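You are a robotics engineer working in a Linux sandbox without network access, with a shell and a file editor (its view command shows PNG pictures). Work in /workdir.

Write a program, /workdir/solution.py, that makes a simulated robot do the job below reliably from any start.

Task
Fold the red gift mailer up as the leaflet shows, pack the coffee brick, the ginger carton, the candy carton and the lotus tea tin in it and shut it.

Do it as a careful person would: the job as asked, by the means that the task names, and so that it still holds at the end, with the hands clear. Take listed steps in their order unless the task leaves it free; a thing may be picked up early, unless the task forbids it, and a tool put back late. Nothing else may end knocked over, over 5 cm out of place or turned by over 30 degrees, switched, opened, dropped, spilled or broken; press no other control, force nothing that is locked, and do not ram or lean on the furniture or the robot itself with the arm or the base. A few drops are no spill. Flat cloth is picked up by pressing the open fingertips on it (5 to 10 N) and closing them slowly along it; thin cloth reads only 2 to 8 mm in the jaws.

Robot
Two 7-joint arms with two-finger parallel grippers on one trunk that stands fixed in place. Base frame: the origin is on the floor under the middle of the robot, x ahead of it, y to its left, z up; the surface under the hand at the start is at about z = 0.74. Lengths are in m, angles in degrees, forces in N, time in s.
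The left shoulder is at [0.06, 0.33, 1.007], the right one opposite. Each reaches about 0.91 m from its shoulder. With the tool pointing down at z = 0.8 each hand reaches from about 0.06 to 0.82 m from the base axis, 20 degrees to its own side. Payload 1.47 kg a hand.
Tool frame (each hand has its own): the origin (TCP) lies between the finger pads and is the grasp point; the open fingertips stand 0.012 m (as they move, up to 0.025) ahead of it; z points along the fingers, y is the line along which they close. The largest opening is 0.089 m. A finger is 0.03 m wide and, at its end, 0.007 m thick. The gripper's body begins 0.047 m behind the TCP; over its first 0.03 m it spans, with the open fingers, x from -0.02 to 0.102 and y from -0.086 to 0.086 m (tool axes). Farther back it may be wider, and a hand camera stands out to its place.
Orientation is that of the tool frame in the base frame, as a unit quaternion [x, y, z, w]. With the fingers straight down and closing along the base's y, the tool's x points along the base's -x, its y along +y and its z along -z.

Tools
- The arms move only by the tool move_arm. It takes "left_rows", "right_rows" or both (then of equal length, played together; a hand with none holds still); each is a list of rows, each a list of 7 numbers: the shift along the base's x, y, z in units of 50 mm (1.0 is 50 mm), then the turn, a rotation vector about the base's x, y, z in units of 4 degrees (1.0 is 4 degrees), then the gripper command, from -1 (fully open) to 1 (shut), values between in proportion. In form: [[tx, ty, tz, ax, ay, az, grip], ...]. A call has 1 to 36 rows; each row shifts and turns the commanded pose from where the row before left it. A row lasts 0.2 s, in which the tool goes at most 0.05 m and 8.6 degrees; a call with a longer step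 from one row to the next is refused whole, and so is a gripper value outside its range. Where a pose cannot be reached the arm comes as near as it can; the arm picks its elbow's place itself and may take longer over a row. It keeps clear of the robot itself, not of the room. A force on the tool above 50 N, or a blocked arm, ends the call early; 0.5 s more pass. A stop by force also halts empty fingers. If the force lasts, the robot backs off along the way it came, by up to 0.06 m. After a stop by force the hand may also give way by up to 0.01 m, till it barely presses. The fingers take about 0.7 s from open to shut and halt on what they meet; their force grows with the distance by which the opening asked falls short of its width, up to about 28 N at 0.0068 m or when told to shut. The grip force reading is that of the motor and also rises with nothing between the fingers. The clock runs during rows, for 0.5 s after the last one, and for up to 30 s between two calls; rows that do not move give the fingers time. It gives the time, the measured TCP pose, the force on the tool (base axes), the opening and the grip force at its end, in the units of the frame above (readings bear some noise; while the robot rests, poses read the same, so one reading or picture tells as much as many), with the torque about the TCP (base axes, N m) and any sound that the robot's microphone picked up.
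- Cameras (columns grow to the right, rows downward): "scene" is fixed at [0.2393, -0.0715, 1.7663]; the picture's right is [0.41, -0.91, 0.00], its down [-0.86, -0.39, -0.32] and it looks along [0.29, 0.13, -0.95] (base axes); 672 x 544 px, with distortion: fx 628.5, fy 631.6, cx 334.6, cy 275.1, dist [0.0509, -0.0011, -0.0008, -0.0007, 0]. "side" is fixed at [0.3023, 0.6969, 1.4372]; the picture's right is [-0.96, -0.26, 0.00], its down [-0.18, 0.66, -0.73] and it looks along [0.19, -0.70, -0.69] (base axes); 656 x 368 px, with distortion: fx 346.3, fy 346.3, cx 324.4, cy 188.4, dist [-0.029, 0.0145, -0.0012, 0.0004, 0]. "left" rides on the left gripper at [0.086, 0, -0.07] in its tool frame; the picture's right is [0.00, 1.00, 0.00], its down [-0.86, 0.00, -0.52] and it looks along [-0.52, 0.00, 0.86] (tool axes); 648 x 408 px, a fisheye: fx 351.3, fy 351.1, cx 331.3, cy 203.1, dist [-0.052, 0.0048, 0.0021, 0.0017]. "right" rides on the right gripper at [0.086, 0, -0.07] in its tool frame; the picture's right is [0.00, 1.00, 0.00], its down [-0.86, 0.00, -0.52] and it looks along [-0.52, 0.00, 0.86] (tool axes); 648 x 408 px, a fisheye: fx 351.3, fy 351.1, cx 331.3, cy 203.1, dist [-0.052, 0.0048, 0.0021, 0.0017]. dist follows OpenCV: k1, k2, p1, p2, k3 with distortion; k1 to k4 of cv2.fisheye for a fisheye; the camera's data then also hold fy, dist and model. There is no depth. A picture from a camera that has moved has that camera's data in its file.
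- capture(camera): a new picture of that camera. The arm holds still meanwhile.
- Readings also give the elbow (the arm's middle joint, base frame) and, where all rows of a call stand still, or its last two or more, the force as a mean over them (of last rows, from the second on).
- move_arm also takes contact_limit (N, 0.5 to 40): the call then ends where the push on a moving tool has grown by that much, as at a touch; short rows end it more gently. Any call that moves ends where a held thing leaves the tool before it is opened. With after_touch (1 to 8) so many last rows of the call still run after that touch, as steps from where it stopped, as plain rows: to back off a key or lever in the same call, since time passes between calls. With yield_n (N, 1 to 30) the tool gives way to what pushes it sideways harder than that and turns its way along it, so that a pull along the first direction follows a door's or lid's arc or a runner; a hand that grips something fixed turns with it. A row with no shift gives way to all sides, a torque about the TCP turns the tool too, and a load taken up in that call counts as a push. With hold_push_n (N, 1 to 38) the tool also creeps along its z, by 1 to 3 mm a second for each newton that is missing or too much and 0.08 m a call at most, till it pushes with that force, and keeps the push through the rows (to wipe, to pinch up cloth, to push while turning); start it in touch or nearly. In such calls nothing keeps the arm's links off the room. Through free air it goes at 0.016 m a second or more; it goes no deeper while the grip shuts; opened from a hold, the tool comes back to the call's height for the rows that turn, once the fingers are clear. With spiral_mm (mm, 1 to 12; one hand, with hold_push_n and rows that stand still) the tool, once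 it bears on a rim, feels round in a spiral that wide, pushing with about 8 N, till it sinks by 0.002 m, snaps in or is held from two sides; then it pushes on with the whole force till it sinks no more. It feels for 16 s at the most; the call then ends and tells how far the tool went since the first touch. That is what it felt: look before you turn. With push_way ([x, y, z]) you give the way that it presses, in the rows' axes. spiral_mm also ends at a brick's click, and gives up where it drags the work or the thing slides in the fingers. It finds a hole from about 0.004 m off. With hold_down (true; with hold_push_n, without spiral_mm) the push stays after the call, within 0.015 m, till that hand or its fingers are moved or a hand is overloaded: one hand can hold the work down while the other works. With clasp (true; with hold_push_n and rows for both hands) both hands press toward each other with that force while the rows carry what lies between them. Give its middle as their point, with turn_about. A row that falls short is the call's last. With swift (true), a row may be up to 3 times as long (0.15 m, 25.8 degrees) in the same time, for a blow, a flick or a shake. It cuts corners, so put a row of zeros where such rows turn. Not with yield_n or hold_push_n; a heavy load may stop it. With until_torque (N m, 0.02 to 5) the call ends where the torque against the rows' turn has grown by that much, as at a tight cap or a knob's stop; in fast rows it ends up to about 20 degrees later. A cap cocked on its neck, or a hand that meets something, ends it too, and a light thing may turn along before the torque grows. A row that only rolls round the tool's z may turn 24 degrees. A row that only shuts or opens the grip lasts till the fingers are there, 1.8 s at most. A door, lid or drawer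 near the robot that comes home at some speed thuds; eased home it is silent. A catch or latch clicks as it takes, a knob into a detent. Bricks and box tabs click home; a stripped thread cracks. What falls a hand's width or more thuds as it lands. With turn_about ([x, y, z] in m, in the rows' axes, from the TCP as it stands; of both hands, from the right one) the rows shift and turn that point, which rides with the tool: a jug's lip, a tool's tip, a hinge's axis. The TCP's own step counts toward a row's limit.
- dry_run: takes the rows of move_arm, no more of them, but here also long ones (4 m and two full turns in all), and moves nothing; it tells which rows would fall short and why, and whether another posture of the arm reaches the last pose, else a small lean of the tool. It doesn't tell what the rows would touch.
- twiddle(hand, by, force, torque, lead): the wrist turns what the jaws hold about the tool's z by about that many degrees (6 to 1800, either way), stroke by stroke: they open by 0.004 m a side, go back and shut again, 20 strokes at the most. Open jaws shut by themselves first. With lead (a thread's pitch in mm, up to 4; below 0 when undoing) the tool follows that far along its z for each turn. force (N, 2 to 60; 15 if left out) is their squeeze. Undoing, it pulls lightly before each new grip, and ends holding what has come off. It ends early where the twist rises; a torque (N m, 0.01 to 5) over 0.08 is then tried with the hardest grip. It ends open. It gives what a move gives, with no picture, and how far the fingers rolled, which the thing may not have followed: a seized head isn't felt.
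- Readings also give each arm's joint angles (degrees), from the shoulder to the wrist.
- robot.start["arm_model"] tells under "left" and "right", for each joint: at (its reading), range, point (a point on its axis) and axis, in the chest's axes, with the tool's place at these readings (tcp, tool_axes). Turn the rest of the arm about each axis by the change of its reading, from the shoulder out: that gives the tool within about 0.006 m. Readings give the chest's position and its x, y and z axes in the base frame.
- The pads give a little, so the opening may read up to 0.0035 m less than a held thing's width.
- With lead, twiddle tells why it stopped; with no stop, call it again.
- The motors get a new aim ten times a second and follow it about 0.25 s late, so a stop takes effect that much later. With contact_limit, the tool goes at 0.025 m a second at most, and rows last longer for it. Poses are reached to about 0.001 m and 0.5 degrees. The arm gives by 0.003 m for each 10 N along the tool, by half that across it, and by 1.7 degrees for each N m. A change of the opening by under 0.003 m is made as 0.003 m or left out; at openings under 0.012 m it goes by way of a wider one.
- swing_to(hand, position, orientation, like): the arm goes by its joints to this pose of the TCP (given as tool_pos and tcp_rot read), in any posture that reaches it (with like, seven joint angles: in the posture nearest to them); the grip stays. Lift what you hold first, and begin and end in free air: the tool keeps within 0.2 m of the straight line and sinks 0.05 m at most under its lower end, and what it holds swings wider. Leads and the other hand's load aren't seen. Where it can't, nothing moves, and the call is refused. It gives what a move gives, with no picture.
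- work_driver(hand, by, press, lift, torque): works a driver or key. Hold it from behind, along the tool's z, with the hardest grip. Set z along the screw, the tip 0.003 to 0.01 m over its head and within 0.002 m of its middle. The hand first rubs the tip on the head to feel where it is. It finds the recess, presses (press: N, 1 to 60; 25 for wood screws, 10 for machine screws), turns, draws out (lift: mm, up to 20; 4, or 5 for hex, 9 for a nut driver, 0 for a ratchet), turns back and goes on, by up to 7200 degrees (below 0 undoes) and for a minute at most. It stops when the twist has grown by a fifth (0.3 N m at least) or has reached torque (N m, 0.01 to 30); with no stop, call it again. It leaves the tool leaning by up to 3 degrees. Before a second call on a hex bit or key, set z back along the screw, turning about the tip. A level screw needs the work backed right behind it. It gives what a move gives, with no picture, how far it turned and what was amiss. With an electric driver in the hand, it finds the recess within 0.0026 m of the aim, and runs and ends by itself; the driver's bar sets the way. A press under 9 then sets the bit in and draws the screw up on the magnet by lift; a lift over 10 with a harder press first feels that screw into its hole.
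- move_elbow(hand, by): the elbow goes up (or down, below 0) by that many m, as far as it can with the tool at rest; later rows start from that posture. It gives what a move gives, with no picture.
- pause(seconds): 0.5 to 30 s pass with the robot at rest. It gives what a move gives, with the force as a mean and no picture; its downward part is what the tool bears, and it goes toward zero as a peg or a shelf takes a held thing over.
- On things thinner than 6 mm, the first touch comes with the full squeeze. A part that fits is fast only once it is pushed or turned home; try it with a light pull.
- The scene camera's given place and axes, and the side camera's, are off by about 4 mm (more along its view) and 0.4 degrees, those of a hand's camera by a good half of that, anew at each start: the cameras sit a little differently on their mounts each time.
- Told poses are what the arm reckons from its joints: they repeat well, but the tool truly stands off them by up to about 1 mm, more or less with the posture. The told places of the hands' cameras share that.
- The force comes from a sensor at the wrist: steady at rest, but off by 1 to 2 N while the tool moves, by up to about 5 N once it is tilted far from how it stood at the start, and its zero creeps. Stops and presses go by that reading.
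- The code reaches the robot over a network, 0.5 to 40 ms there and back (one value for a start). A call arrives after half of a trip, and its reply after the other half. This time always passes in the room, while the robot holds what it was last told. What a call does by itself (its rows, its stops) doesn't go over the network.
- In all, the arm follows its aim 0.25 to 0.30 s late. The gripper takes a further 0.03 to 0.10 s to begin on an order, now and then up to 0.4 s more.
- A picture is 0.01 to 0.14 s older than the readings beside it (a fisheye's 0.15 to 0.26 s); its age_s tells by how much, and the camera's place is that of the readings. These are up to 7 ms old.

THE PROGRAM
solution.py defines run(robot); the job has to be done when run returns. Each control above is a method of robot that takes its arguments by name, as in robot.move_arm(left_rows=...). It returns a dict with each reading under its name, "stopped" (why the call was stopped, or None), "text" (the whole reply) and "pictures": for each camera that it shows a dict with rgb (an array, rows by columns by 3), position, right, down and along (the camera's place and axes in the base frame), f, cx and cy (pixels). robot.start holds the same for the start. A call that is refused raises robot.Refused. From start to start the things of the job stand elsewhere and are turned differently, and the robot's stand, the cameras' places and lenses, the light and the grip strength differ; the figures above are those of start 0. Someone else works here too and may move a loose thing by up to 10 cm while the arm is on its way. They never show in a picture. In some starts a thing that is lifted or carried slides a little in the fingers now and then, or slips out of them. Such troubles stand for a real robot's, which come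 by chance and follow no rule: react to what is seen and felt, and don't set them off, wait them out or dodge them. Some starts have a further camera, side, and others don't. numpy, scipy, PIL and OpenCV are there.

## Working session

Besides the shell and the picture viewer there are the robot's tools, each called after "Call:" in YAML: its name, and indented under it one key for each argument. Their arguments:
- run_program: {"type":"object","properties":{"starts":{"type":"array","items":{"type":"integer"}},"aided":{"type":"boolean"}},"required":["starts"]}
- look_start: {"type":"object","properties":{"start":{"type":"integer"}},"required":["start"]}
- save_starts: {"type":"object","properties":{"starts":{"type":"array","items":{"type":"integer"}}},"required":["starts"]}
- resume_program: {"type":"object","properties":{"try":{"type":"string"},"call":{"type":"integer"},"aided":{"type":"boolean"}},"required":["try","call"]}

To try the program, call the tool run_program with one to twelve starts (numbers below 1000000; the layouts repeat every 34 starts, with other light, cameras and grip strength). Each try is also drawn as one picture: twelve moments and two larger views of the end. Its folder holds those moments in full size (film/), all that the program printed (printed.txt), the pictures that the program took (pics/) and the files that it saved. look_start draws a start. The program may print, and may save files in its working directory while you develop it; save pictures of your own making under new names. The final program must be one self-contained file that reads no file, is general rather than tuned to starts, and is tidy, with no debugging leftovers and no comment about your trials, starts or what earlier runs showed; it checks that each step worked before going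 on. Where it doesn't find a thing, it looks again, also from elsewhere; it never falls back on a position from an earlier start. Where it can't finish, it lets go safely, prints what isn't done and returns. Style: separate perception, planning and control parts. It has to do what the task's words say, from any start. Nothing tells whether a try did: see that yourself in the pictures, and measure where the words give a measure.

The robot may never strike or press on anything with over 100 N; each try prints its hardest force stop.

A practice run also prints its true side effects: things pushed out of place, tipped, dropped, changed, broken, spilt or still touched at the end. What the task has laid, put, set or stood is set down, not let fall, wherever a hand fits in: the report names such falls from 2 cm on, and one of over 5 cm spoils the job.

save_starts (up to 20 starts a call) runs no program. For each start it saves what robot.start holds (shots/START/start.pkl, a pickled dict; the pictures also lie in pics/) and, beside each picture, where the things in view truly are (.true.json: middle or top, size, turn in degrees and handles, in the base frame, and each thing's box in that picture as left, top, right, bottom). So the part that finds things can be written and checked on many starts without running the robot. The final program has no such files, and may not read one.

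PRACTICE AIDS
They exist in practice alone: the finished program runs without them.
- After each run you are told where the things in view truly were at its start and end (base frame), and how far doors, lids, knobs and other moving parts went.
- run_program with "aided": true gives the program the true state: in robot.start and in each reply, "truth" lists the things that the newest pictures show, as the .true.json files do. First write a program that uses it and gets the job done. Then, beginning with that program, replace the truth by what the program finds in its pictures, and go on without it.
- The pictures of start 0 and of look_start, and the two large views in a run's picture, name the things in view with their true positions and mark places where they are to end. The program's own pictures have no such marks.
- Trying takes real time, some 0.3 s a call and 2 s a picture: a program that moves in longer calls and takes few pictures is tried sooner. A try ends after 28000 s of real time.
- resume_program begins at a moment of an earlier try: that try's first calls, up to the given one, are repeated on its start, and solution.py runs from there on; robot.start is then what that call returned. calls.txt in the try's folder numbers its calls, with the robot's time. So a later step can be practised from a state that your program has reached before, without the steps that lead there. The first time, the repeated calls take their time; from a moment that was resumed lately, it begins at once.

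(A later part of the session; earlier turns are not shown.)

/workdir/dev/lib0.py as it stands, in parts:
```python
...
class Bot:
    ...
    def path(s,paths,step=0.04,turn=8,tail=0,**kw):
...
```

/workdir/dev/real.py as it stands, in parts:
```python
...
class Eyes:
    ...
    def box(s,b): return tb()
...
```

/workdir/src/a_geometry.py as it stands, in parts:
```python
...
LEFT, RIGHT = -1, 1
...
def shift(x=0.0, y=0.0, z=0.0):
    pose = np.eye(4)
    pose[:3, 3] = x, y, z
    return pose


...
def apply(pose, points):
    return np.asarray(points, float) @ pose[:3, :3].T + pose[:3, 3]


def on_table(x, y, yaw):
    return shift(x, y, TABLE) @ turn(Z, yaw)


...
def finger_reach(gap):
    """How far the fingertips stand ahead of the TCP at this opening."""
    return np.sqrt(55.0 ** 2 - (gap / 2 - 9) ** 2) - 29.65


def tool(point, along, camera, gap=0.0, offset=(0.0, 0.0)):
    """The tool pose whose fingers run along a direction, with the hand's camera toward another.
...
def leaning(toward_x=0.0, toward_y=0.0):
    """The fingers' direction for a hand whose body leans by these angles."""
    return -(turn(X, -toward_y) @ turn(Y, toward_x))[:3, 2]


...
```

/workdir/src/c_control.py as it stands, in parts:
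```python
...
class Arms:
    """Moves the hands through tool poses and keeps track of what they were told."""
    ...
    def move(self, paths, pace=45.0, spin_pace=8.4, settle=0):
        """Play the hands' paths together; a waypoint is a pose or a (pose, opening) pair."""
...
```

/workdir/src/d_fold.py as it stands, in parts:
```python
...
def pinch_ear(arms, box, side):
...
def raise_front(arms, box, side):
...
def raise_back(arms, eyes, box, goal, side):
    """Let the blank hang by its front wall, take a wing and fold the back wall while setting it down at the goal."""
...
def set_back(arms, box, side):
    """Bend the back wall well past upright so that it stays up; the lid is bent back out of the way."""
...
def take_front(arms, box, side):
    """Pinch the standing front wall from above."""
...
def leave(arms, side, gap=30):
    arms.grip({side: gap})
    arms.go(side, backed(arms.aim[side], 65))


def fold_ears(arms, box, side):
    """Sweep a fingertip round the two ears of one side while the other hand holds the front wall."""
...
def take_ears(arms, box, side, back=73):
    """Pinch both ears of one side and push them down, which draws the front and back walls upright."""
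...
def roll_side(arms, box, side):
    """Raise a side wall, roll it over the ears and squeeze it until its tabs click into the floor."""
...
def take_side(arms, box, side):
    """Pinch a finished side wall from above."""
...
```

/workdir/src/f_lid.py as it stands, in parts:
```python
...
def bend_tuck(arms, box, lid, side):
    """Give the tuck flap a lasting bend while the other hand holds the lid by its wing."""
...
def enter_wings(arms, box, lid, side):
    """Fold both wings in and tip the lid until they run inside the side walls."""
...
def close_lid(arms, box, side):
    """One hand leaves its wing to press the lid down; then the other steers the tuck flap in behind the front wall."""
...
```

```bash
cd /workdir; cat dev/arm.py | cut -c1-260; cat > dev/kin.py <<'EOF'
"""Kinematic stand-in: integrates rows, logs hand poses."""
import sys,glob; sys.path.insert(0,'/workdir/dev')
import numpy as np
exec(''.join(open(f).read() for f in sorted(glob.glob('/workdir/src/[a-f]*.py'))))
def note(*a,**k): LOG.append(a[0])
LOG=[]
class Fake:
    def __init__(s):
        s.P={h:tool((420,y,1050),-Z,-X) for h,y in(('left',250),('right',-250))}; s.w={h:88.8 for h in s.P}; s.n=0; s.t=0; s.start=s.read()
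    def read(s):
        r={'stopped':None,'time':s.t,'text':''}
        for h,p in s.P.items(): r.update({h+'_tool_pos':p[:3,3]/1e3,h+'_tcp_rot':Rotation.from_matrix(p[:3,:3]).as_quat(),h+'_grip_width':s.w[h]/1e3,h+'_wrist_force':[0,0,0]})
        return r
    def move_arm(s,**k):
        hs=[h for h in s.P if h+'_rows' in k]
        for i in range(len(k[hs[0]+'_rows'])):
            for h in hs:
                r=np.array(k[h+'_rows'][i]); s.P[h]=s.P[h].copy(); s.P[h][:3,3]+=r[:3]*50; s.P[h][:3,:3]=Rotation.from_rotvec(np.radians(r[3:6]*4)).as_matrix()@s.P[h][:3,:3]; s.w[h]=(1-r[6])*44.4
            LOG.append({h:(s.P[h],s.w[h]) for h in s.P}); s.t+=.2
        s.t+=.5; return s.read()
    def pause(s,seconds): s.t+=seconds+.5; return s.read()
    def swing_to(s,hand,position,orientation,like):
        p=shift(*np.multiply(position,1e3)); p[:3,:3]=Rotation.from_quat(orientation).as_matrix(); s.P[hand]=p; s.t+=3; return s.read()
def hull(w):
    t=finger_reach(w); B=[(-15,15,w/2,w/2+7,t-37,t),(-8,8,w/2,w/2+13,t-40,t-9),(-14,14,w/2,w/2+17,t-53,t-38),(-14,14,0,w/2+32,t-67,t-52),(-7,7,0,np.interp(w,[0,44.5,89],[53,73,87]),-72,-40),(-23,29,0,52,-60,-47),(-37,37,0,45,-150,-100),(-55,-30,0,20,-122,-82),(70,103,0,16,-97,-63),(-45,45,0,45,-300,-150)]
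    return np.array([(x,s*y,z) for x0,x1,y0,y1,z0,z1 in B for x in(x0,x1) for y in(y0,y1) for z in(z0,z1) for s in(-1,1)])
EOF
cat > /tmp/k1.py <<'EOF'
exec(open('dev/kin.py').read())
arms=Arms(Fake()); box=on_table(430,0,-90); goal=on_table(505,0,-90)
class E:
    def slope(s,*a): return -18
def le(side):
    arms.move({-side:[box@tool((-side*45,-86,5),leaning(-side*20),Y)],side:[(box@tool((side*162,-86,2),leaning(side*4),-Y,60,(0,-side*30)),60)]})
le(RIGHT); pinch_ear(arms,box,RIGHT); raise_front(arms,box,RIGHT); raise_back(arms,E(),box,goal,RIGHT); set_back(arms,goal,RIGHT); box=on_table(495,0,-90)
take_front(arms,box,LEFT); fold_ears(arms,box,RIGHT); take_front(arms,box,RIGHT); leave(arms,LEFT); fold_ears(arms,box,LEFT); take_ears(arms,box,LEFT); roll_side(arms,box,RIGHT); take_side(arms,box,RIGHT); leave(arms,LEFT); roll_side(arms,box,LEFT)
bend_tuck(arms,box,-10,RIGHT); enter_wings(arms,box,-10,RIGHT); close_lid(arms,box,RIGHT)
acc=[]
for e in LOG:
    if isinstance(e,str):
        if acc:
            A=np.concatenate(acc); L=A[A[:,2]<740+38]; F=A[A[:,2]<740+260]
            print('%-14s'%e,'low x %4.0f..%4.0f y %4.0f..%4.0f'%(L[:,0].min(),L[:,0].max(),L[:,1].min(),L[:,1].max()) if len(L) else ' '*31,' far x %4.0f'%F[:,0].max(),F[F[:,0].argmax()].round()-[0,0,740],'near',F[F[:,0].argmin()].round()-[0,0,740])
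        acc=[]
    else: acc+=[apply(p,hull(w)) for p,w in e.values()]
print(arms.reading['time'])
EOF
python /tmp/k1.py
```

```text
import numpy as np,pickle
from scipy.spatial.transform import Rotation as Rot
S=pickle.load(open('/workdir/shots/0/start.pkl','rb'))['arm_model']
def rod(a,t):
    K=np.array([[0,-a[2],a[1]],[a[2],0,-a[0]],[-a[1],a[0],0]]); return np.eye(3)+np.sin(t)*K+(1-np.cos(t))*K@K
class Arm:
    def __init__(s,h):
        A=S[h]; s.h=h; s.at=np.array(A['at']); s.q=s.at.copy(); s.rg=np.array(A['range']); s.pt=np.array(A['point'])+[0,0,1.007]; s.ax=np.array(A['axis']); s.ax/=np.linalg.norm(s.ax,axis=1)[:,None]
        s.tcp=np.array(A['tcp'])+[0,0,1.007]; s.R0=Rot.from_matrix(np.array(A['tool_axes']).T).as_matrix(); s.reset()
    def reset(s): s.mn=s.q.copy(); s.mx=s.q.copy(); s.err=0; s.low=9
    def fk(s,q):
        R=np.eye(3); t=np.zeros(3); P=[];A=[]
        for i in range(7):
            p=R@s.pt[i]+t; a=R@s.ax[i]; P.append(p); A.append(a); Q=rod(a,np.radians(q[i]-s.at[i])); R=Q@R; t=Q@(t-p)+p
        return R@s.tcp+t,R@s.R0,np.array(P),np.array(A)
    def track(s,p,R,n=5):
        for k in range(n):
            t,Q,P,A=s.fk(s.q); e=np.r_[p-t,0.2*Rot.from_matrix(R@Q.T).as_rotvec()]; J=np.r_[np.cross(A,t-P).T,0.2*A.T]
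            u=(s.q-s.rg.mean(1))/(np.ptp(s.rg,axis=1)/2); g=-u**5*0.6; g[2]-=np.radians(s.q[2])*0.05; g[4]-=np.radians(s.q[4])*0.02
            Ji=J.T@np.linalg.inv(J@J.T+1e-5*np.eye(6)); dq=Ji@e+np.clip((np.eye(7)-Ji@J)@g,-.02,.02)*(k<3)
            s.q=np.clip(s.q+np.degrees(np.clip(dq,-.3,.3)),*s.rg.T)
        t,Q,P,A=s.fk(s.q); s.err=max(s.err,np.linalg.norm(np.r_[p-t,0.2*Rot.from_matrix(R@Q.T).as_rotvec()])); s.mn=np.minimum(s.mn,s.q); s.mx=np.maximum(s.mx,s.q); s.low=min(s.low,P[3:,2].min()-0.74); s.P=P
    def report(s):
        r=s.h[0].upper()+' '+' '.join(f'{a:.0f}..{b:.0f}' if b-a>1 else f'{a:.0f}' for a,b in zip(s.mn,s.mx))+(f' SHORT {s.err*1e3:.0f}' if s.err>.002 else '')+(f' low {s.low*1e3:.0f}' if s.low<.12 else ''); s.reset(); return r
wall up        low x  323.. 499 y -244.. 149  far x  649 [ 649. -257.  119.] near [ 238. -177.  112.]
handover       low x  327.. 499 y -216..  43  far x  649 [ 649. -257.  119.] near [217.  65. 211.]
ear flat       low x  340.. 499 y -216..  43  far x  700 [ 700. -297.  144.] near [239.  65. 166.]
front over     low x  361.. 491 y -161..  57  far x  671 [671. -17. 195.] near [ 292. -168.  138.]
at wing        low x  344.. 473 y   13..  43  far x  756 [ 756. -278.  103.] near [228.  65. 177.]
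back up        low x  422.. 456 y   13..  43  far x  758 [ 758. -210.  194.] near [298.  21. 259.]
back over      low x  411.. 456 y   13..  43  far x  566 [ 566. -187.  146.] near [309.  21. 238.]
released                                        far x  657 [ 657. -274.  163.] near [309. 121. 258.]
swung                                           far x  657 [ 657. -274.  163.] near [325. 174. 208.]
back ear       low x  395.. 617 y -239..  72  far x  691 [ 691. -479.  251.] near [344. 113. 165.]
front ear      low x  376.. 550 y -208..  72  far x  590 [ 590. -233.  131.] near [ 288. -199.  207.]
ears           low x  420.. 506 y -138..  72  far x  546 [ 546. -127.  162.] near [ 365. -149.  137.]
back ear       low x  395.. 617 y  -72.. 239  far x  649 [649. 320. 188.] near [ 344. -113.  165.]
front ear      low x  376.. 550 y  -72.. 208  far x  590 [590. 233. 131.] near [288. 199. 207.]
ears           low x  420.. 506 y  -72.. 138  far x  546 [546. 127. 162.] near [365. 149. 137.]
ears pinched   low x  410.. 510 y  -72.. 133  far x  550 [550. 100. 232.] near [331. -88. 188.]
pushed         low x  396.. 510 y  -72.. 113  far x  550 [550. 100. 172.] near [ 313. -114.  244.]
pushed         low x  480.. 510 y   87.. 113  far x  550 [550. 100. 156.] near [ 313. -114.  244.]
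pushed         low x  480.. 510 y   87.. 113  far x  550 [550. 100. 150.] near [ 313. -114.  244.]
pushed         low x  480.. 510 y   87.. 113  far x  550 [550. 100. 147.] near [ 313. -114.  244.]
relaxed        low x  480.. 510 y   87.. 113  far x  550 [550. 100. 147.] near [ 313. -114.  244.]
under          low x  454.. 510 y -358.. 123  far x  550 [550. 101. 147.] near [ 318. -144.  239.]
over           low x  454.. 510 y -304.. 121  far x  550 [550. 115. 146.] near [ 380. -273.   79.]
down           low x  475.. 510 y -121.. 113  far x  550 [550. 100. 107.] near [387. -91. 176.]
nearly         low x  475.. 510 y -119.. 113  far x  550 [550. 100. 107.] near [387. -93. 128.]
squeezed       low x  475.. 510 y -113.. 113  far x  550 [550. 100. 107.] near [ 387. -100.  130.]
rolled         low x  475.. 510 y -127.. 113  far x  550 [550. 100. 107.] near [ 387. -100.  130.]
under          low x  454.. 510 y -122.. 358  far x  550 [550. 100. 107.] near [380. 335. 186.]
over           low x  454.. 506 y -110.. 304  far x  545 [ 545. -119.  179.] near [380. 299. 101.]
down           low x  475.. 505 y -107.. 121  far x  545 [ 545. -100.  179.] near [387.  91. 176.]
nearly         low x  475.. 505 y -107.. 119  far x  545 [ 545. -100.  179.] near [387.  93. 128.]
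squeezed       low x  475.. 505 y -107.. 113  far x  545 [ 545. -100.  179.] near [387. 100. 130.]
rolled         low x  475.. 505 y -107.. 127  far x  545 [ 545. -100.  179.] near [387. 100. 130.]
tuck pinched   low x  475.. 505 y -107.. -93  far x  666 [666. -95. 253.] near [ 387. -100.  154.]
tuck over                                       far x  636 [636. -81. 249.] near [ 276. -219.  163.]
tuck left                                       far x  635 [635. 171. 188.] near [ 276. -219.  157.]
wings pinched                                   far x  667 [ 667. -233.  258.] near [ 428. -157.  227.]
wings in                                        far x  628 [ 628. -153.  195.] near [417.  87. 258.]
lid tipped                                      far x  575 [575. -76. 255.] near [169. 128.  85.]
presser on                                      far x  680 [680.  -7. 250.] near [ 115. -126.   91.]
lid half                                        far x  654 [654.  -7. 198.] near [102. 164. 191.]
tuck pushed                                     far x  647 [647.  -7. 194.] near [277.  37. 232.]
tuck in                                         far x  645 [645.  -8. 192.] near [295.  37. 181.]
guide off                                       far x  637 [637.  -8. 183.] near [270.  37. 186.]
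pressed                                         far x  636 [636.  -8. 181.] near [301. 187. 231.]
shut                                            far x  636 [636.  -8. 234.] near [301. 187. 231.]
237.999999999997
```

```bash
cd /workdir; grep -l "hold_push_n" runs/0[012]*/solution.py | head -20 | tr '\n' ' '; echo; for f in dev/e1.py dev/e2.py; do echo "== $f"; cut -c1-200 $f; done; for r in 003 004 005; do echo == $r; head -c 1500 runs/${r}_*/printed.txt; done
```

```text
runs/006_start0/solution.py runs/007_start0/solution.py runs/008_start0/solution.py runs/013_start0/solution.py runs/014_start0/solution.py runs/018_start0/solution.py runs/019_start0/solution.py runs/020_start0/solution.py runs/021_start0/solution.py runs/022_start0/solution.py runs/023_start0/solution.py runs/024_start0/solution.py runs/025_start0/solution.py runs/026_start0/solution.py runs/027_start0/solution.py runs/028_start0/solution.py runs/029_start0/solution.py 
== dev/e1.py
def run(robot):
    b=Bot(robot)
    m=M([0.429,0.037],-93)
    Y=[-1,0,0]; D=[0,0,-1]; ZL=[0.3,0,-1]
    W=60
    def cor(x,z,al,y=-83,w=W):
        s,c=np.sin(np.radians(al)),np.cos(np.radians(al))
        return (*m.tool([x-w/2*c,y,z+w/2*s],[-s,0,-c],[-c,0,s],tiplen(w)),gw(w))
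    b.path({'left':[(*m.tool([-70,-30,20],ZL,Y),1)],'right':[cor(164,20,4)]},tail=2)
    b.path({'left':[(*m.tool([-70,-30,7],ZL,Y),1)],'right':[cor(162,3,4)]},step=0.004,tail=2)
    b.path({'left':[(*m.tool([-70,-30,0.5],ZL,Y),1)],'right':[cor(160,0.4,4)]},step=0.001,tail=2)
    def rp(tag=''):
        L=b.last; R=Rot.from_quat(L['right_tcp_rot']); p=np.array(L['right_tool_pos'])+R.apply([0,-W/2000,tiplen(W)])
        print(tag,np.round(m.R.inv().apply(p-m.c)*1000,1),np.round(m.R.inv().apply(L['right_mean force']),2))
    rep(b,m,'left');rp()
    for x in (157,155,154):
        b.go('right',*cor(x,0.4,4),step=0.001,tail=3); rp(x)
    for t0 in range(0,30,10):
        b.path({'right':[cor(100+(54-0.04*t)*np.cos(np.radians(t)),0.4+(54-0.04*t)*np.sin(np.radians(t)),4+t/3) for t in np.arange(t0+2,t0+10.1,2)]},tail=3); rp(t0+10)
        T=state(b,('scene',))
    for x in (142,138,130):
        b.go('right',*cor(x,27,14),step=0.002,tail=3); rp(x); T=state(b,('scene',))
    if T['red gift mailer right front ear']['now']<10: return
    b.go('right',*cor(155,15,14),step=0.005,tail=3); state(b,('scene',),'free')
    for x,z in ((120,30),(101,40),(80,35),(65,25)):
        b.go('right',*cor(x,z,14),step=0.005,tail=3); rp(); state(b,('scene',),'bent')
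        b.go('right',*cor(x+35,z+(10 if x<90 else -15 if x>110 else -10),14),step=0.01,tail=3); rp(); state(b,('scene',),'free')
    robot.pause(seconds=10); state(b,('scene',),'later')
== dev/e2.py
def about(m,P,axis,pt,deg):
    """pose P turned about the mailer's axis through pt"""
    Q=Rot.from_rotvec(m.R.apply(axis)*np.radians(deg)); c=m.p(*pt)
    return c+Q.apply(P[0]-c),Q*P[1],P[2]
def ear_lift(b,m,R=5.5):
    W=60; AT=(0,-W/2); Y=-86
    def P(x,z,a=4,w=W): return pose(m,[x,Y,z],ax(a,0),[0,-1,0],w,(0,-w/2))
    H=lambda z: pose(m,[-45,Y,z],ax(-20,0),[0,1,0],0,(0,-4.4))
    if not issim(b): roll(b,'left',-170)
    b.path({'left':[H(40)],'right':[P(162,40)]},tail=1); joints(b)
    b.path({'left':[H(5)],'right':[P(162,2)]},step=0.01,tail=1)
    press(b,'left',16,n=8); rp(b,m,'left','hold',0,(0,-4.4))
    if not issim(b):
        f0=force(b,m,'right'); z=2
        while force(b,m,'right')[2]-f0[2]<0.6 and z>-3:
            z-=0.8; b.go('right',*P(162,z),tail=2); rp(b,m,'right','down',W,AT)
        x=162
        while (force(b,m,'right')-f0)[0]<R and x>140:
            x-=1.5; b.go('right',*P(x,z),step=0.002,tail=2); rp(b,m,'right','in',W,AT)
        e=where(b,m,'right',W,AT); pre=e[0]-x; print('edge',e,'pre',pre)
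        for t0 in (0,14,28):
            b.path({'right':[P(e[0]-56.5*(1-cd(t))-pre*cd(t),z+(e[2]-z)*min(1,t/10)+(56.5-pre)*sd(t),4+t/4) for t in np.arange(t0+2,t0+14.1,2)]},tail=2); rp(b,m,'right','arc',W,AT); note(b,'arc',('sce
        rp(b,m,'left','hold',0,(0,-4.4))
        b.go('right',*P(165,36,14),step=0.01,tail=1); note(b,'free',('scene',))
    A=35
    b.go('right',*P(165,12,A,40)); b.go('right',*P(163,5,A,40),step=0.005)
    G=lambda w: pose(m,[100+13*sd(A),Y-3,1.35+13*cd(A)],ax(A,0),[0,-1,0],0,(0,0))[:2]+(gw(w),)
    b.go('right',*P(118,5,A,40),step=0.008,tail=1); rp(b,m,'right','ramp',40,(0,-20))
    b.go('right',*G(14),step=0.004); b.go('right',g=1,tail=3); rp(b,m,'right','pinch'); note(b,'pinch',('scene',))
    b.go('left',*H(60),step=0.02)
    for t0 in (0,24):
        b.path({'right':[about(m,G(0),[-1,0,0],[0,-60.5,1.35],t) for t in np.arange(t0+4,t0+24.1,4)]},tail=2); rp(b,m,'right','wall'); T=note(b,'wall',('scene',)); print(b.last['right_torque'])
    b.path({'right':[about(m,G(0),[-1,0,0],[0,-60.5,1.35],t) for t in np.arange(44,1,-6)]},tail=2); rp(b,m,'right','back'); note(b,'seesaw',('side',)); joints(b)
def run(robot):
    b=Bot(robot); m=M([0.45,0],-90) if issim(b) else findm(b); print(m.c)
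    ear_lift(b,m)
== 003
2.9112157821655273 dict_keys(['stopped', 'text', 'time', 'left_tool_pos', 'left_tcp_rot', 'left_wrist_force', 'left_mean force', 'left_torque', 'left_grip_width', 'left_finger_force', 'left_joint angles', 'left_elbow', 'right_tool_pos', 'right_tcp_rot', 'right_wrist_force', 'right_mean force', 'right_torque', 'right_grip_width', 'right_finger_force', 'right_joint angles', 'right_elbow', "left joints allow a turn about the tool's z of", "right joints allow a turn about the tool's z of", 'chest position', 'chest axes', 'truth', 'pictures'])
time: 2.0
left_tool_pos: [0.4496, 0.2503, 1.0002]
left_tcp_rot: [0.0, 1.0, -0.001, 0.0]
left_wrist_force: [0.2, 0.3, 0.3]
left_mean force: [0.33, -0.03, -0.1]
left_torque: [-0.05, 0.01, 0.0]
left_grip_width: 0.0
left_finger_force: 22.5
left_joint angles: [35.2, -16.1, -21.4, 126.9, -6.1, 68.3, -163.1]
left_elbow: [0.0431, 0.3661, 1.302]
right_tool_pos: [0.4194, -0.2001, 0.9001]
right_tcp_rot: [0.001, 1.0, 0.001, 0.0]
right_wrist_force: [-0.2, 0.1, 0.2]
right_mean force: [0.09, 0.17, -0.2]
right_torque: [-0.02, -0.03, 0.01]
right_grip_width: 0.0
right_finger_force: 22.5
right_joint angles: [83.2, -23.9, -60.6, 140.0, -25.5, 55.1, -139.9]
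right_elbow: [0.0939, -0.4301, 1.2849]
left joints allow a turn about the tool's z of: [10.0, -350.0]
right joints allow a turn about the tool's z of: [330.0, -60.0]
chest position: [0.0, 0.0, 1.0071]
chest axes: [[1.0, 0.0, 0.0], [0.0, 1.0, 0.0], [0.0, 0.0, 1.0]]
{} <class 'dict'>
[{'name': 'red gift mailer'== 004
time: 5.3
left_tool_pos: [0.4108, 0.2119, 1.0628]
left_tcp_rot: [0.0, 1.0, -0.001, 0.0]
left_wrist_force: [0.1, -0.1, 0.1]
left_torque: [0.0, 0.02, 0.0]
left_grip_width: 0.0888
left_finger_force: 0.2
left_joint angles: [37.4, -22.2, -15.4, 122.2, -5.8, 79.2, -155.9]
left_elbow: [0.018, 0.3799, 1.2969]
right_tool_pos: [0.2913, -0.0038, 1.5384]
right_tcp_rot: [0.647, -0.284, -0.526, -0.474]
right_wrist_force: [0.3, 0.9, -0.1]
right_torque: [0.03, 0.0, 0.1]
right_grip_width: 0.0888
right_finger_force: 0.0
right_joint angles: [17.7, -11.6, -1.9, 78.9, 93.1, 97.9, 94.6]
right_elbow: [0.053, -0.334, 1.305]
chest position: [-0.0001, 0.0, 1.0071]
chest axes: [[1.0, 0.0, 0.0001], [0.0, 1.0, 0.0], [-0.0001, 0.0, 1.0]]
 right t 6.9 pos [ 0.2917 -0.0036  1.5385] err [0.4 0.2 0.1] F [0.2, 0.8, -0.3] T [0.05, 0.01, 0.06] w 0.0888 0.0
 right t 8.8 pos [ 0.2917 -0.0036  1.5385] err [0.4 0.2 0.1] F [0.2, 0.8, -0.3] T [0.06, 0.01, 0.06] w 0.0445 0.0
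 right t 10.8 pos [ 0.2917 -0.0036  1.5385] err [0.4 0.2 0.1] F [0.1, 0.9, -0.3] T [0.05, 0.01, 0.06] w 0.0 22.5
time: 13.3
left_tool_pos: [0.4109, 0.2119, 1.0628]
left_tcp_rot: [0.0, 1.0, -0.001, 0.0]
left_wrist_force: [0.0, -0.1, -0.1]
left_torque: [0.0, -0.01, 0.0]
left_grip_width: 0.0888
left_finger_force: 0.1
left_joint angles: [37.4, -22.2, -15.4, 122.2, -5.8, 79.2, -155.9]
left_elbow: [0.018, 0.3799, 1.2969]
right_tool_pos: [0.2918, -0.0042, 1.5388]
right_tcp_rot: [-0.657, -0.259, 0.037, 0.707]
right_wrist_force: [0.5, 0.9, -0.2]
right_torqu== 005
 left t 3.0 pos [0.4313 0.0835 0.7838] err [-0.1634 -0.5043  0.2375] F [0.1, 0.2, -0.2] T [-0.04, 0.02, 0.0] w 0.0 22.1
 right t 3.0 pos [ 0.4158 -0.207   0.7843] err [-0.3777  0.6642 -0.3   ] F [0.0, 0.1, 0.1] T [-0.03, 0.0, 0.0] w 0.0 22.6
 left t 4.7 pos [0.4314 0.0838 0.7706] err [-0.0634 -0.2043  0.0375] F [0.0, -0.1, 0.0] T [0.01, -0.01, 0.01] w 0.0 21.2
 right t 4.7 pos [ 0.4163 -0.2069  0.7674] err [ 0.1223  0.7642 -0.2   ] F [-0.2, -0.1, 0.3] T [0.0, -0.03, 0.01] w 0.0 22.6
 left t 7.2 pos [0.4322 0.0838 0.767 ] err [ 0.7366 -0.2043  1.4375] F [-1.2, 0.8, 4.4] T [0.03, 0.02, 0.01] w 0.0 22.1
 right t 7.2 pos [ 0.4156 -0.2     0.7648] err [-0.944   0.6738 -0.1   ] F [-0.1, 0.0, -0.1] T [-0.01, -0.02, 0.0] w 0.0 22.7
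237.3 right t 8.4 pos [ 0.4163 -0.1995  0.7649] err [-0.2807  0.4748  0.    ] F [0.0, 0.0, 0.0] T [-0.03, -0.01, 0.01] w 0.0 22.2
236.60000000000002 right t 9.5 pos [ 0.4158 -0.1987  0.7646] err [-0.8173  0.5757 -0.3   ] F [-0.2, 0.0, -0.1] T [-0.02, -0.02, 0.0] w 0.0 22.5
235.90000000000003 right t 10.7 pos [ 0.4162 -0.1972  0.7648] err [-0.4539  1.3767 -0.1   ] F [-0.1, -0.1, -0.2] T [0.0, 0.0, 0.01] w 0.0 22.7
235.20000000000005 right t 11.8 pos [ 0.4161 -0.1972  0.7648] err [-0.5906  0.6777 -0.1   ] F [0.0, -0.2, -0.2] T [0.02, 0.0, 0.0] w 0.0 23.0
234.50000000000006 right t 12.9 pos [ 0.4157 -0.1962  0.7648] err [-1.0272  0.9786 -0.1   ] F [-0.1, -0.1, -0.1] T [0.01, 0.01, 0.01] w 0.0 22.5
233.80000000000007 right t 14.1 pos [ 0.4158 -0.1962  0.7648] 
```

```bash
cd /workdir; wc -l src/*.py dev/*.py; cat src/a_geometry.py src/c_control.py
```

```text
  174 src/a_geometry.py
  323 src/b_vision.py
  135 src/c_control.py
  270 src/d_fold.py
   57 src/e_pack.py
   94 src/f_lid.py
   24 dev/arm.py
    8 dev/crop.py
   28 dev/e1.py
   36 dev/e2.py
   22 dev/e3.py
   24 dev/e4.py
   19 dev/e5.py
   29 dev/geo.py
    7 dev/go.py
   26 dev/kin.py
  119 dev/lib0.py
    9 dev/m1.py
   30 dev/m2.py
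   50 dev/real.py
   20 dev/sgo.py
  217 dev/sim.py
    9 dev/summ.py
    6 dev/sv.py
    7 dev/t1.py
   11 dev/vv.py
 1754 total
"""Fold the red gift mailer, pack the four goods in it and shut it.

Lengths are in mm and angles in degrees; poses are 4 x 4 matrices in the base frame.
"""
import cv2
import numpy as np
from scipy import ndimage
from scipy.spatial.transform import Rotation

# ======================================================================================
# Geometry
# ======================================================================================

X, Y, Z = np.eye(3)
TABLE = 740.0
LEFT, RIGHT = -1, 1
SIDES = (LEFT, RIGHT)
NAME = {LEFT: "left", RIGHT: "right"}


class Trouble(Exception):
    """A step did not work."""


def sin(angle):
    return np.sin(np.radians(angle))


def cos(angle):
    return np.cos(np.radians(angle))


def wrap(angle, period=360.0):
    return (angle + period / 2) % period - period / 2


def unit(vector):
    vector = np.asarray(vector, float)
    return vector / np.linalg.norm(vector)


def shift(x=0.0, y=0.0, z=0.0):
    pose = np.eye(4)
    pose[:3, 3] = x, y, z
    return pose


def turn(axis, angle, through=(0, 0, 0)):
    pose = np.eye(4)
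    pose[:3, :3] = cv2.Rodrigues(unit(axis) * np.radians(angle))[0]
    pose[:3, 3] = through - pose[:3, :3] @ through
    return pose


def inverse(pose):
    return np.linalg.inv(pose)


def apply(pose, points):
    return np.asarray(points, float) @ pose[:3, :3].T + pose[:3, 3]


def on_table(x, y, yaw):
    return shift(x, y, TABLE) @ turn(Z, yaw)


def yaw_of(pose):
    return np.degrees(np.arctan2(pose[1, 0], pose[0, 0]))


def rotation_between(start, end):
    return np.degrees(Rotation.from_matrix(end[:3, :3] @ start[:3, :3].T).as_rotvec())


def blend(start, end, share):
    pose = np.eye(4)
    pose[:3, :3] = Rotation.from_rotvec(np.radians(rotation_between(start, end)) * share).as_matrix() @ start[:3, :3]
    pose[:3, 3] = start[:3, 3] + share * (end[:3, 3] - start[:3, 3])
    return pose


def steps(start, end, size):
    """Evenly spaced values after start up to end, at most size apart."""
    return np.linspace(start, end, int(np.ceil(abs(end - start) / size)) + 1)[1:]


# The mailer's frame lies on the table under the middle of its floor, with y toward the lid.
CARD = 2.7
MID = CARD / 2
WALL_Y, WALL_HEIGHT = 60.5, 59.1
EAR_X, EAR_LENGTH = 100.0, 56.5
SIDE_X, STRIP, INNER_HEIGHT = 103.3, 6.8, 57.3
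LID_Y, TUCK_Y, WING_X = 119.6, 237.2, 91.8
CHAIN_END = SIDE_X + WALL_HEIGHT + STRIP + INNER_HEIGHT


def _panels():
    """Each panel's parent, a point on its crease, the crease's axis and its flat outline."""
    def band(x0, x1, y0, y1):
        return [(x0, y0), (x1, y0), (x1, y1), (x0, y1)]

    ear = [(100, 64), (154, 64), (156.5, 66), (156.5, 101), (131, 114.5), (100, 117)]
    wing = [(91.8, 122), (103, 124), (118, 137), (132, 156), (142, 172), (142, 212), (91.8, 230)]
    tuck = [(87, TUCK_Y), (87, 269), (82, 283), (67, 289.5)]
    top = SIDE_X + WALL_HEIGHT
    inner = [(top + STRIP, -57.5), (CHAIN_END, -54.5), (CHAIN_END, 54.5), (top + STRIP, 57.5)]
    panels = {
        "floor": (None, None, None, band(-SIDE_X, SIDE_X, -WALL_Y, WALL_Y)),
        "front": ("floor", (0, -WALL_Y), -X, band(-EAR_X, EAR_X, -119, -WALL_Y)),
        "back": ("floor", (0, WALL_Y), X, band(-EAR_X, EAR_X, WALL_Y, LID_Y)),
        "lid": ("back", (0, LID_Y), X, band(-WING_X, WING_X, LID_Y, TUCK_Y)),
        "tuck": ("lid", (0, TUCK_Y), X, tuck + [(-x, y) for x, y in tuck[::-1]]),
    }
    for side in SIDES:
        for name, parent, x, outline in (
                ("outer", "floor", SIDE_X, band(SIDE_X, top, -61.5, 61.5)),
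                ("strip", ("outer", side), top, band(top, top + STRIP, -57.5, 57.5)),
                ("inner", ("strip", side), top + STRIP, inner),
                ("front ear", "front", EAR_X, [(x, -y) for x, y in ear]),
                ("back ear", "back", EAR_X, ear),
                ("wing", "lid", WING_X, wing)):
            panels[name, side] = (parent, (side * x, 0), -side * Y, [(side * u, v) for u, v in outline])
    return panels


PANELS = _panels()


def folded(panel, angles):
    """Where a panel of the flat blank goes when the creases stand at these angles."""
    parent, point, axis, _ = PANELS[panel]
    if parent is None:
        return np.eye(4)
    return folded(parent, angles) @ turn(axis, angles.get(panel, 0.0), np.array([*point, MID]))


GOODS = {
    "coffee brick": (78.0, 48.0, 26.0),
    "ginger carton": (70.0, 44.0, 24.0),
    "candy carton": (74.0, 40.0, 22.0),
    "lotus tea tin": (50.0, 50.0, 26.0),
}

FULL_GAP = 88.8


def finger_reach(gap):
    """How far the fingertips stand ahead of the TCP at this opening."""
    return np.sqrt(55.0 ** 2 - (gap / 2 - 9) ** 2) - 29.65


def tool(point, along, camera, gap=0.0, offset=(0.0, 0.0)):
    """The tool pose whose fingers run along a direction, with the hand's camera toward another.

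    The given point is where the fingertips' middle goes, or the spot at an offset from it.
    """
    z = unit(along)
    x = unit(np.asarray(camera, float) - z * np.dot(camera, z))
    pose = shift(*point)
    pose[:3, :3] = np.stack([x, np.cross(z, x), z], axis=1)
    return pose @ shift(-offset[0], -offset[1], -finger_reach(gap))


def leaning(toward_x=0.0, toward_y=0.0):
    """The fingers' direction for a hand whose body leans by these angles."""
    return -(turn(X, -toward_y) @ turn(Y, toward_x))[:3, 2]


def backed(pose, distance):
    return pose @ shift(z=-distance)


def raised(pose, height):
    return shift(z=height) @ pose


# ======================================================================================
# Control
# ======================================================================================

class Arms:
    """Moves the hands through tool poses and keeps track of what they were told."""

    def __init__(self, robot):
        self.robot = robot
        self.reading = robot.start
        self.aim = {side: self.pose(side) for side in SIDES}
        self.asked = {side: self.gap(side) if self.gap(side) > 11 else 0.0 for side in SIDES}

    def pose(self, side):
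        pose = shift(*np.multiply(self.reading[NAME[side] + "_tool_pos"], 1000))
        pose[:3, :3] = Rotation.from_quat(self.reading[NAME[side] + "_tcp_rot"]).as_matrix()
        return pose

    def gap(self, side):
        return 1000 * self.reading[NAME[side] + "_grip_width"]

    def force(self, side):
        steady = self.reading.get(NAME[side] + "_mean force")
        return np.array(self.reading[NAME[side] + "_wrist_force"] if steady is None else steady)

    def _row(self, side, move=(0, 0, 0), spin=(0, 0, 0)):
        grip = np.clip(1 - 2 * self.asked[side] / FULL_GAP, -1, 1)
        return [*(float(v) / 50 for v in move), *(float(v) / 4 for v in spin), float(grip)]

    def _play(self, rows, **options):
        self.reading = self.robot.move_arm(**{NAME[side] + "_rows": rows[side] for side in rows}, **options)
        return self.reading["stopped"]

    def _rows(self, paths, pace, spin_pace, settle):
        """Rows for all hands, and for each row the number of the waypoint that it leads to."""
        rows, leads = {side: [] for side in paths}, []
        for index in range(max(map(len, paths.values()))):
            legs, count = {}, 1
            for side, path in paths.items():
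                goal = path[min(index, len(path) - 1)]
                goal, self.asked[side] = goal if isinstance(goal, tuple) else (goal, self.asked[side])
                legs[side] = goal[:3, 3] - self.aim[side][:3, 3], rotation_between(self.aim[side], goal)
                count = max(count, np.linalg.norm(legs[side][0]) / pace, np.linalg.norm(legs[side][1]) / spin_pace)
                self.aim[side] = goal
            count = int(np.ceil(count - 1e-6))
            leads += [index] * count
            for side, (move, spin) in legs.items():
                rows[side] += [self._row(side, move / count, spin / count)] * count
        for side in rows:
            rows[side] += [self._row(side)] * settle
        return rows, leads + leads[-1:] * settle

    def move(self, paths, pace=45.0, spin_pace=8.4, settle=0):
        """Play the hands' paths together; a waypoint is a pose or a (pose, opening) pair."""
        for attempt in range(3):
            rows, leads = self._rows(paths, pace, spin_pace, settle)
            for first in range(0, len(leads), 36):
                stopped = self._play({side: rows[side][first:first + 36] for side in rows})
                if stopped:
                    break
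            else:
                goals = {side: [self.aim[side]] for side in paths}
                try:
                    return self._check_arrival(paths)
                except Trouble:
                    if attempt:
                        raise
                    paths = goals
                    continue
            self.aim.update({side: self.pose(side) for side in paths})
            if "left the tool" not in stopped:
                raise Trouble("a move was stopped: " + stopped)
            paths = {side: self._rest_of(side, path) for side, path in paths.items()}
        raise Trouble("a move was stopped again and again")

    def _rest_of(self, side, path):
        places = [(goal[0] if isinstance(goal, tuple) else goal)[:3, 3] for goal in path]
        return path[int(np.argmin(np.linalg.norm(places - self.aim[side][:3, 3], axis=1))):]

    def _check_arrival(self, sides):
        for side in sides:
            pose = self.pose(side)
            miss = np.linalg.norm(pose[:3, 3] - self.aim[side][:3, 3])
            twist = np.linalg.norm(rotation_between(pose, self.aim[side]))
            if miss > 4 + 0.8 * np.linalg.norm(self.force(side)) or twist > 4:
                self.aim[side] = pose
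                raise Trouble(f"the {NAME[side]} hand fell short of a pose by {miss:.0f} mm and {twist:.0f} degrees")

    def go(self, side, *path, **options):
        self.move({side: list(path)}, **options)

    def feel(self, side, goal, newtons):
        """Go straight toward a pose until the tool meets something; tells whether it did."""
        rows, _ = self._rows({side: [goal]}, 4.0, 8.4, 0)
        stopped = self._play(rows, contact_limit=newtons)
        if stopped:
            self.aim[side] = self.pose(side)
        return bool(stopped)

    def grip(self, gaps):
        """Open or shut the fingers where the hands stand."""
        self.asked.update(gaps)
        self._play({side: [self._row(side)] * 2 for side in gaps})

    def roll(self, side, angle):
        count = int(np.ceil(abs(angle) / 23))
        self._play({side: [self._row(side, spin=self.aim[side][:3, 2] * angle / count)] * count})
        self.aim[side] = self.aim[side] @ turn(Z, angle)

    def press(self, side, newtons, rows=8):
        """Bear down with the fingertips, and keep doing so while the other hand works."""
        self._play({side: [self._row(side)] * rows}, hold_push_n=newtons, push_way=[0.0, 0.0, -1.0], hold_down=True)
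        self.aim[side] = self.pose(side)

    def lift_off(self, side):
        """End a press by rising clear of it."""
        self._play({side: [self._row(side, move=25 * Z)] * 2 + [self._row(side)]})
        self.aim[side] = self.pose(side)

    def swing(self, side, pose, joints):
        """Go to a pose through free air, into the posture nearest to these joint angles."""
        self.reading = self.robot.swing_to(
            hand=NAME[side], position=(pose[:3, 3] / 1000).tolist(),
            orientation=Rotation.from_matrix(pose[:3, :3]).as_quat().tolist(), like=[float(a) for a in joints])
        self.aim[side] = pose
        self._check_arrival([side])

    def relax(self, side):
        """Take the strain out of an arm that bears on something."""
        self.go(side, shift(*(self.pose(side) - self.aim[side])[:3, 3]) @ self.aim[side], settle=1)

    def wait(self, seconds):
        self.reading = self.robot.pause(seconds=seconds)
```

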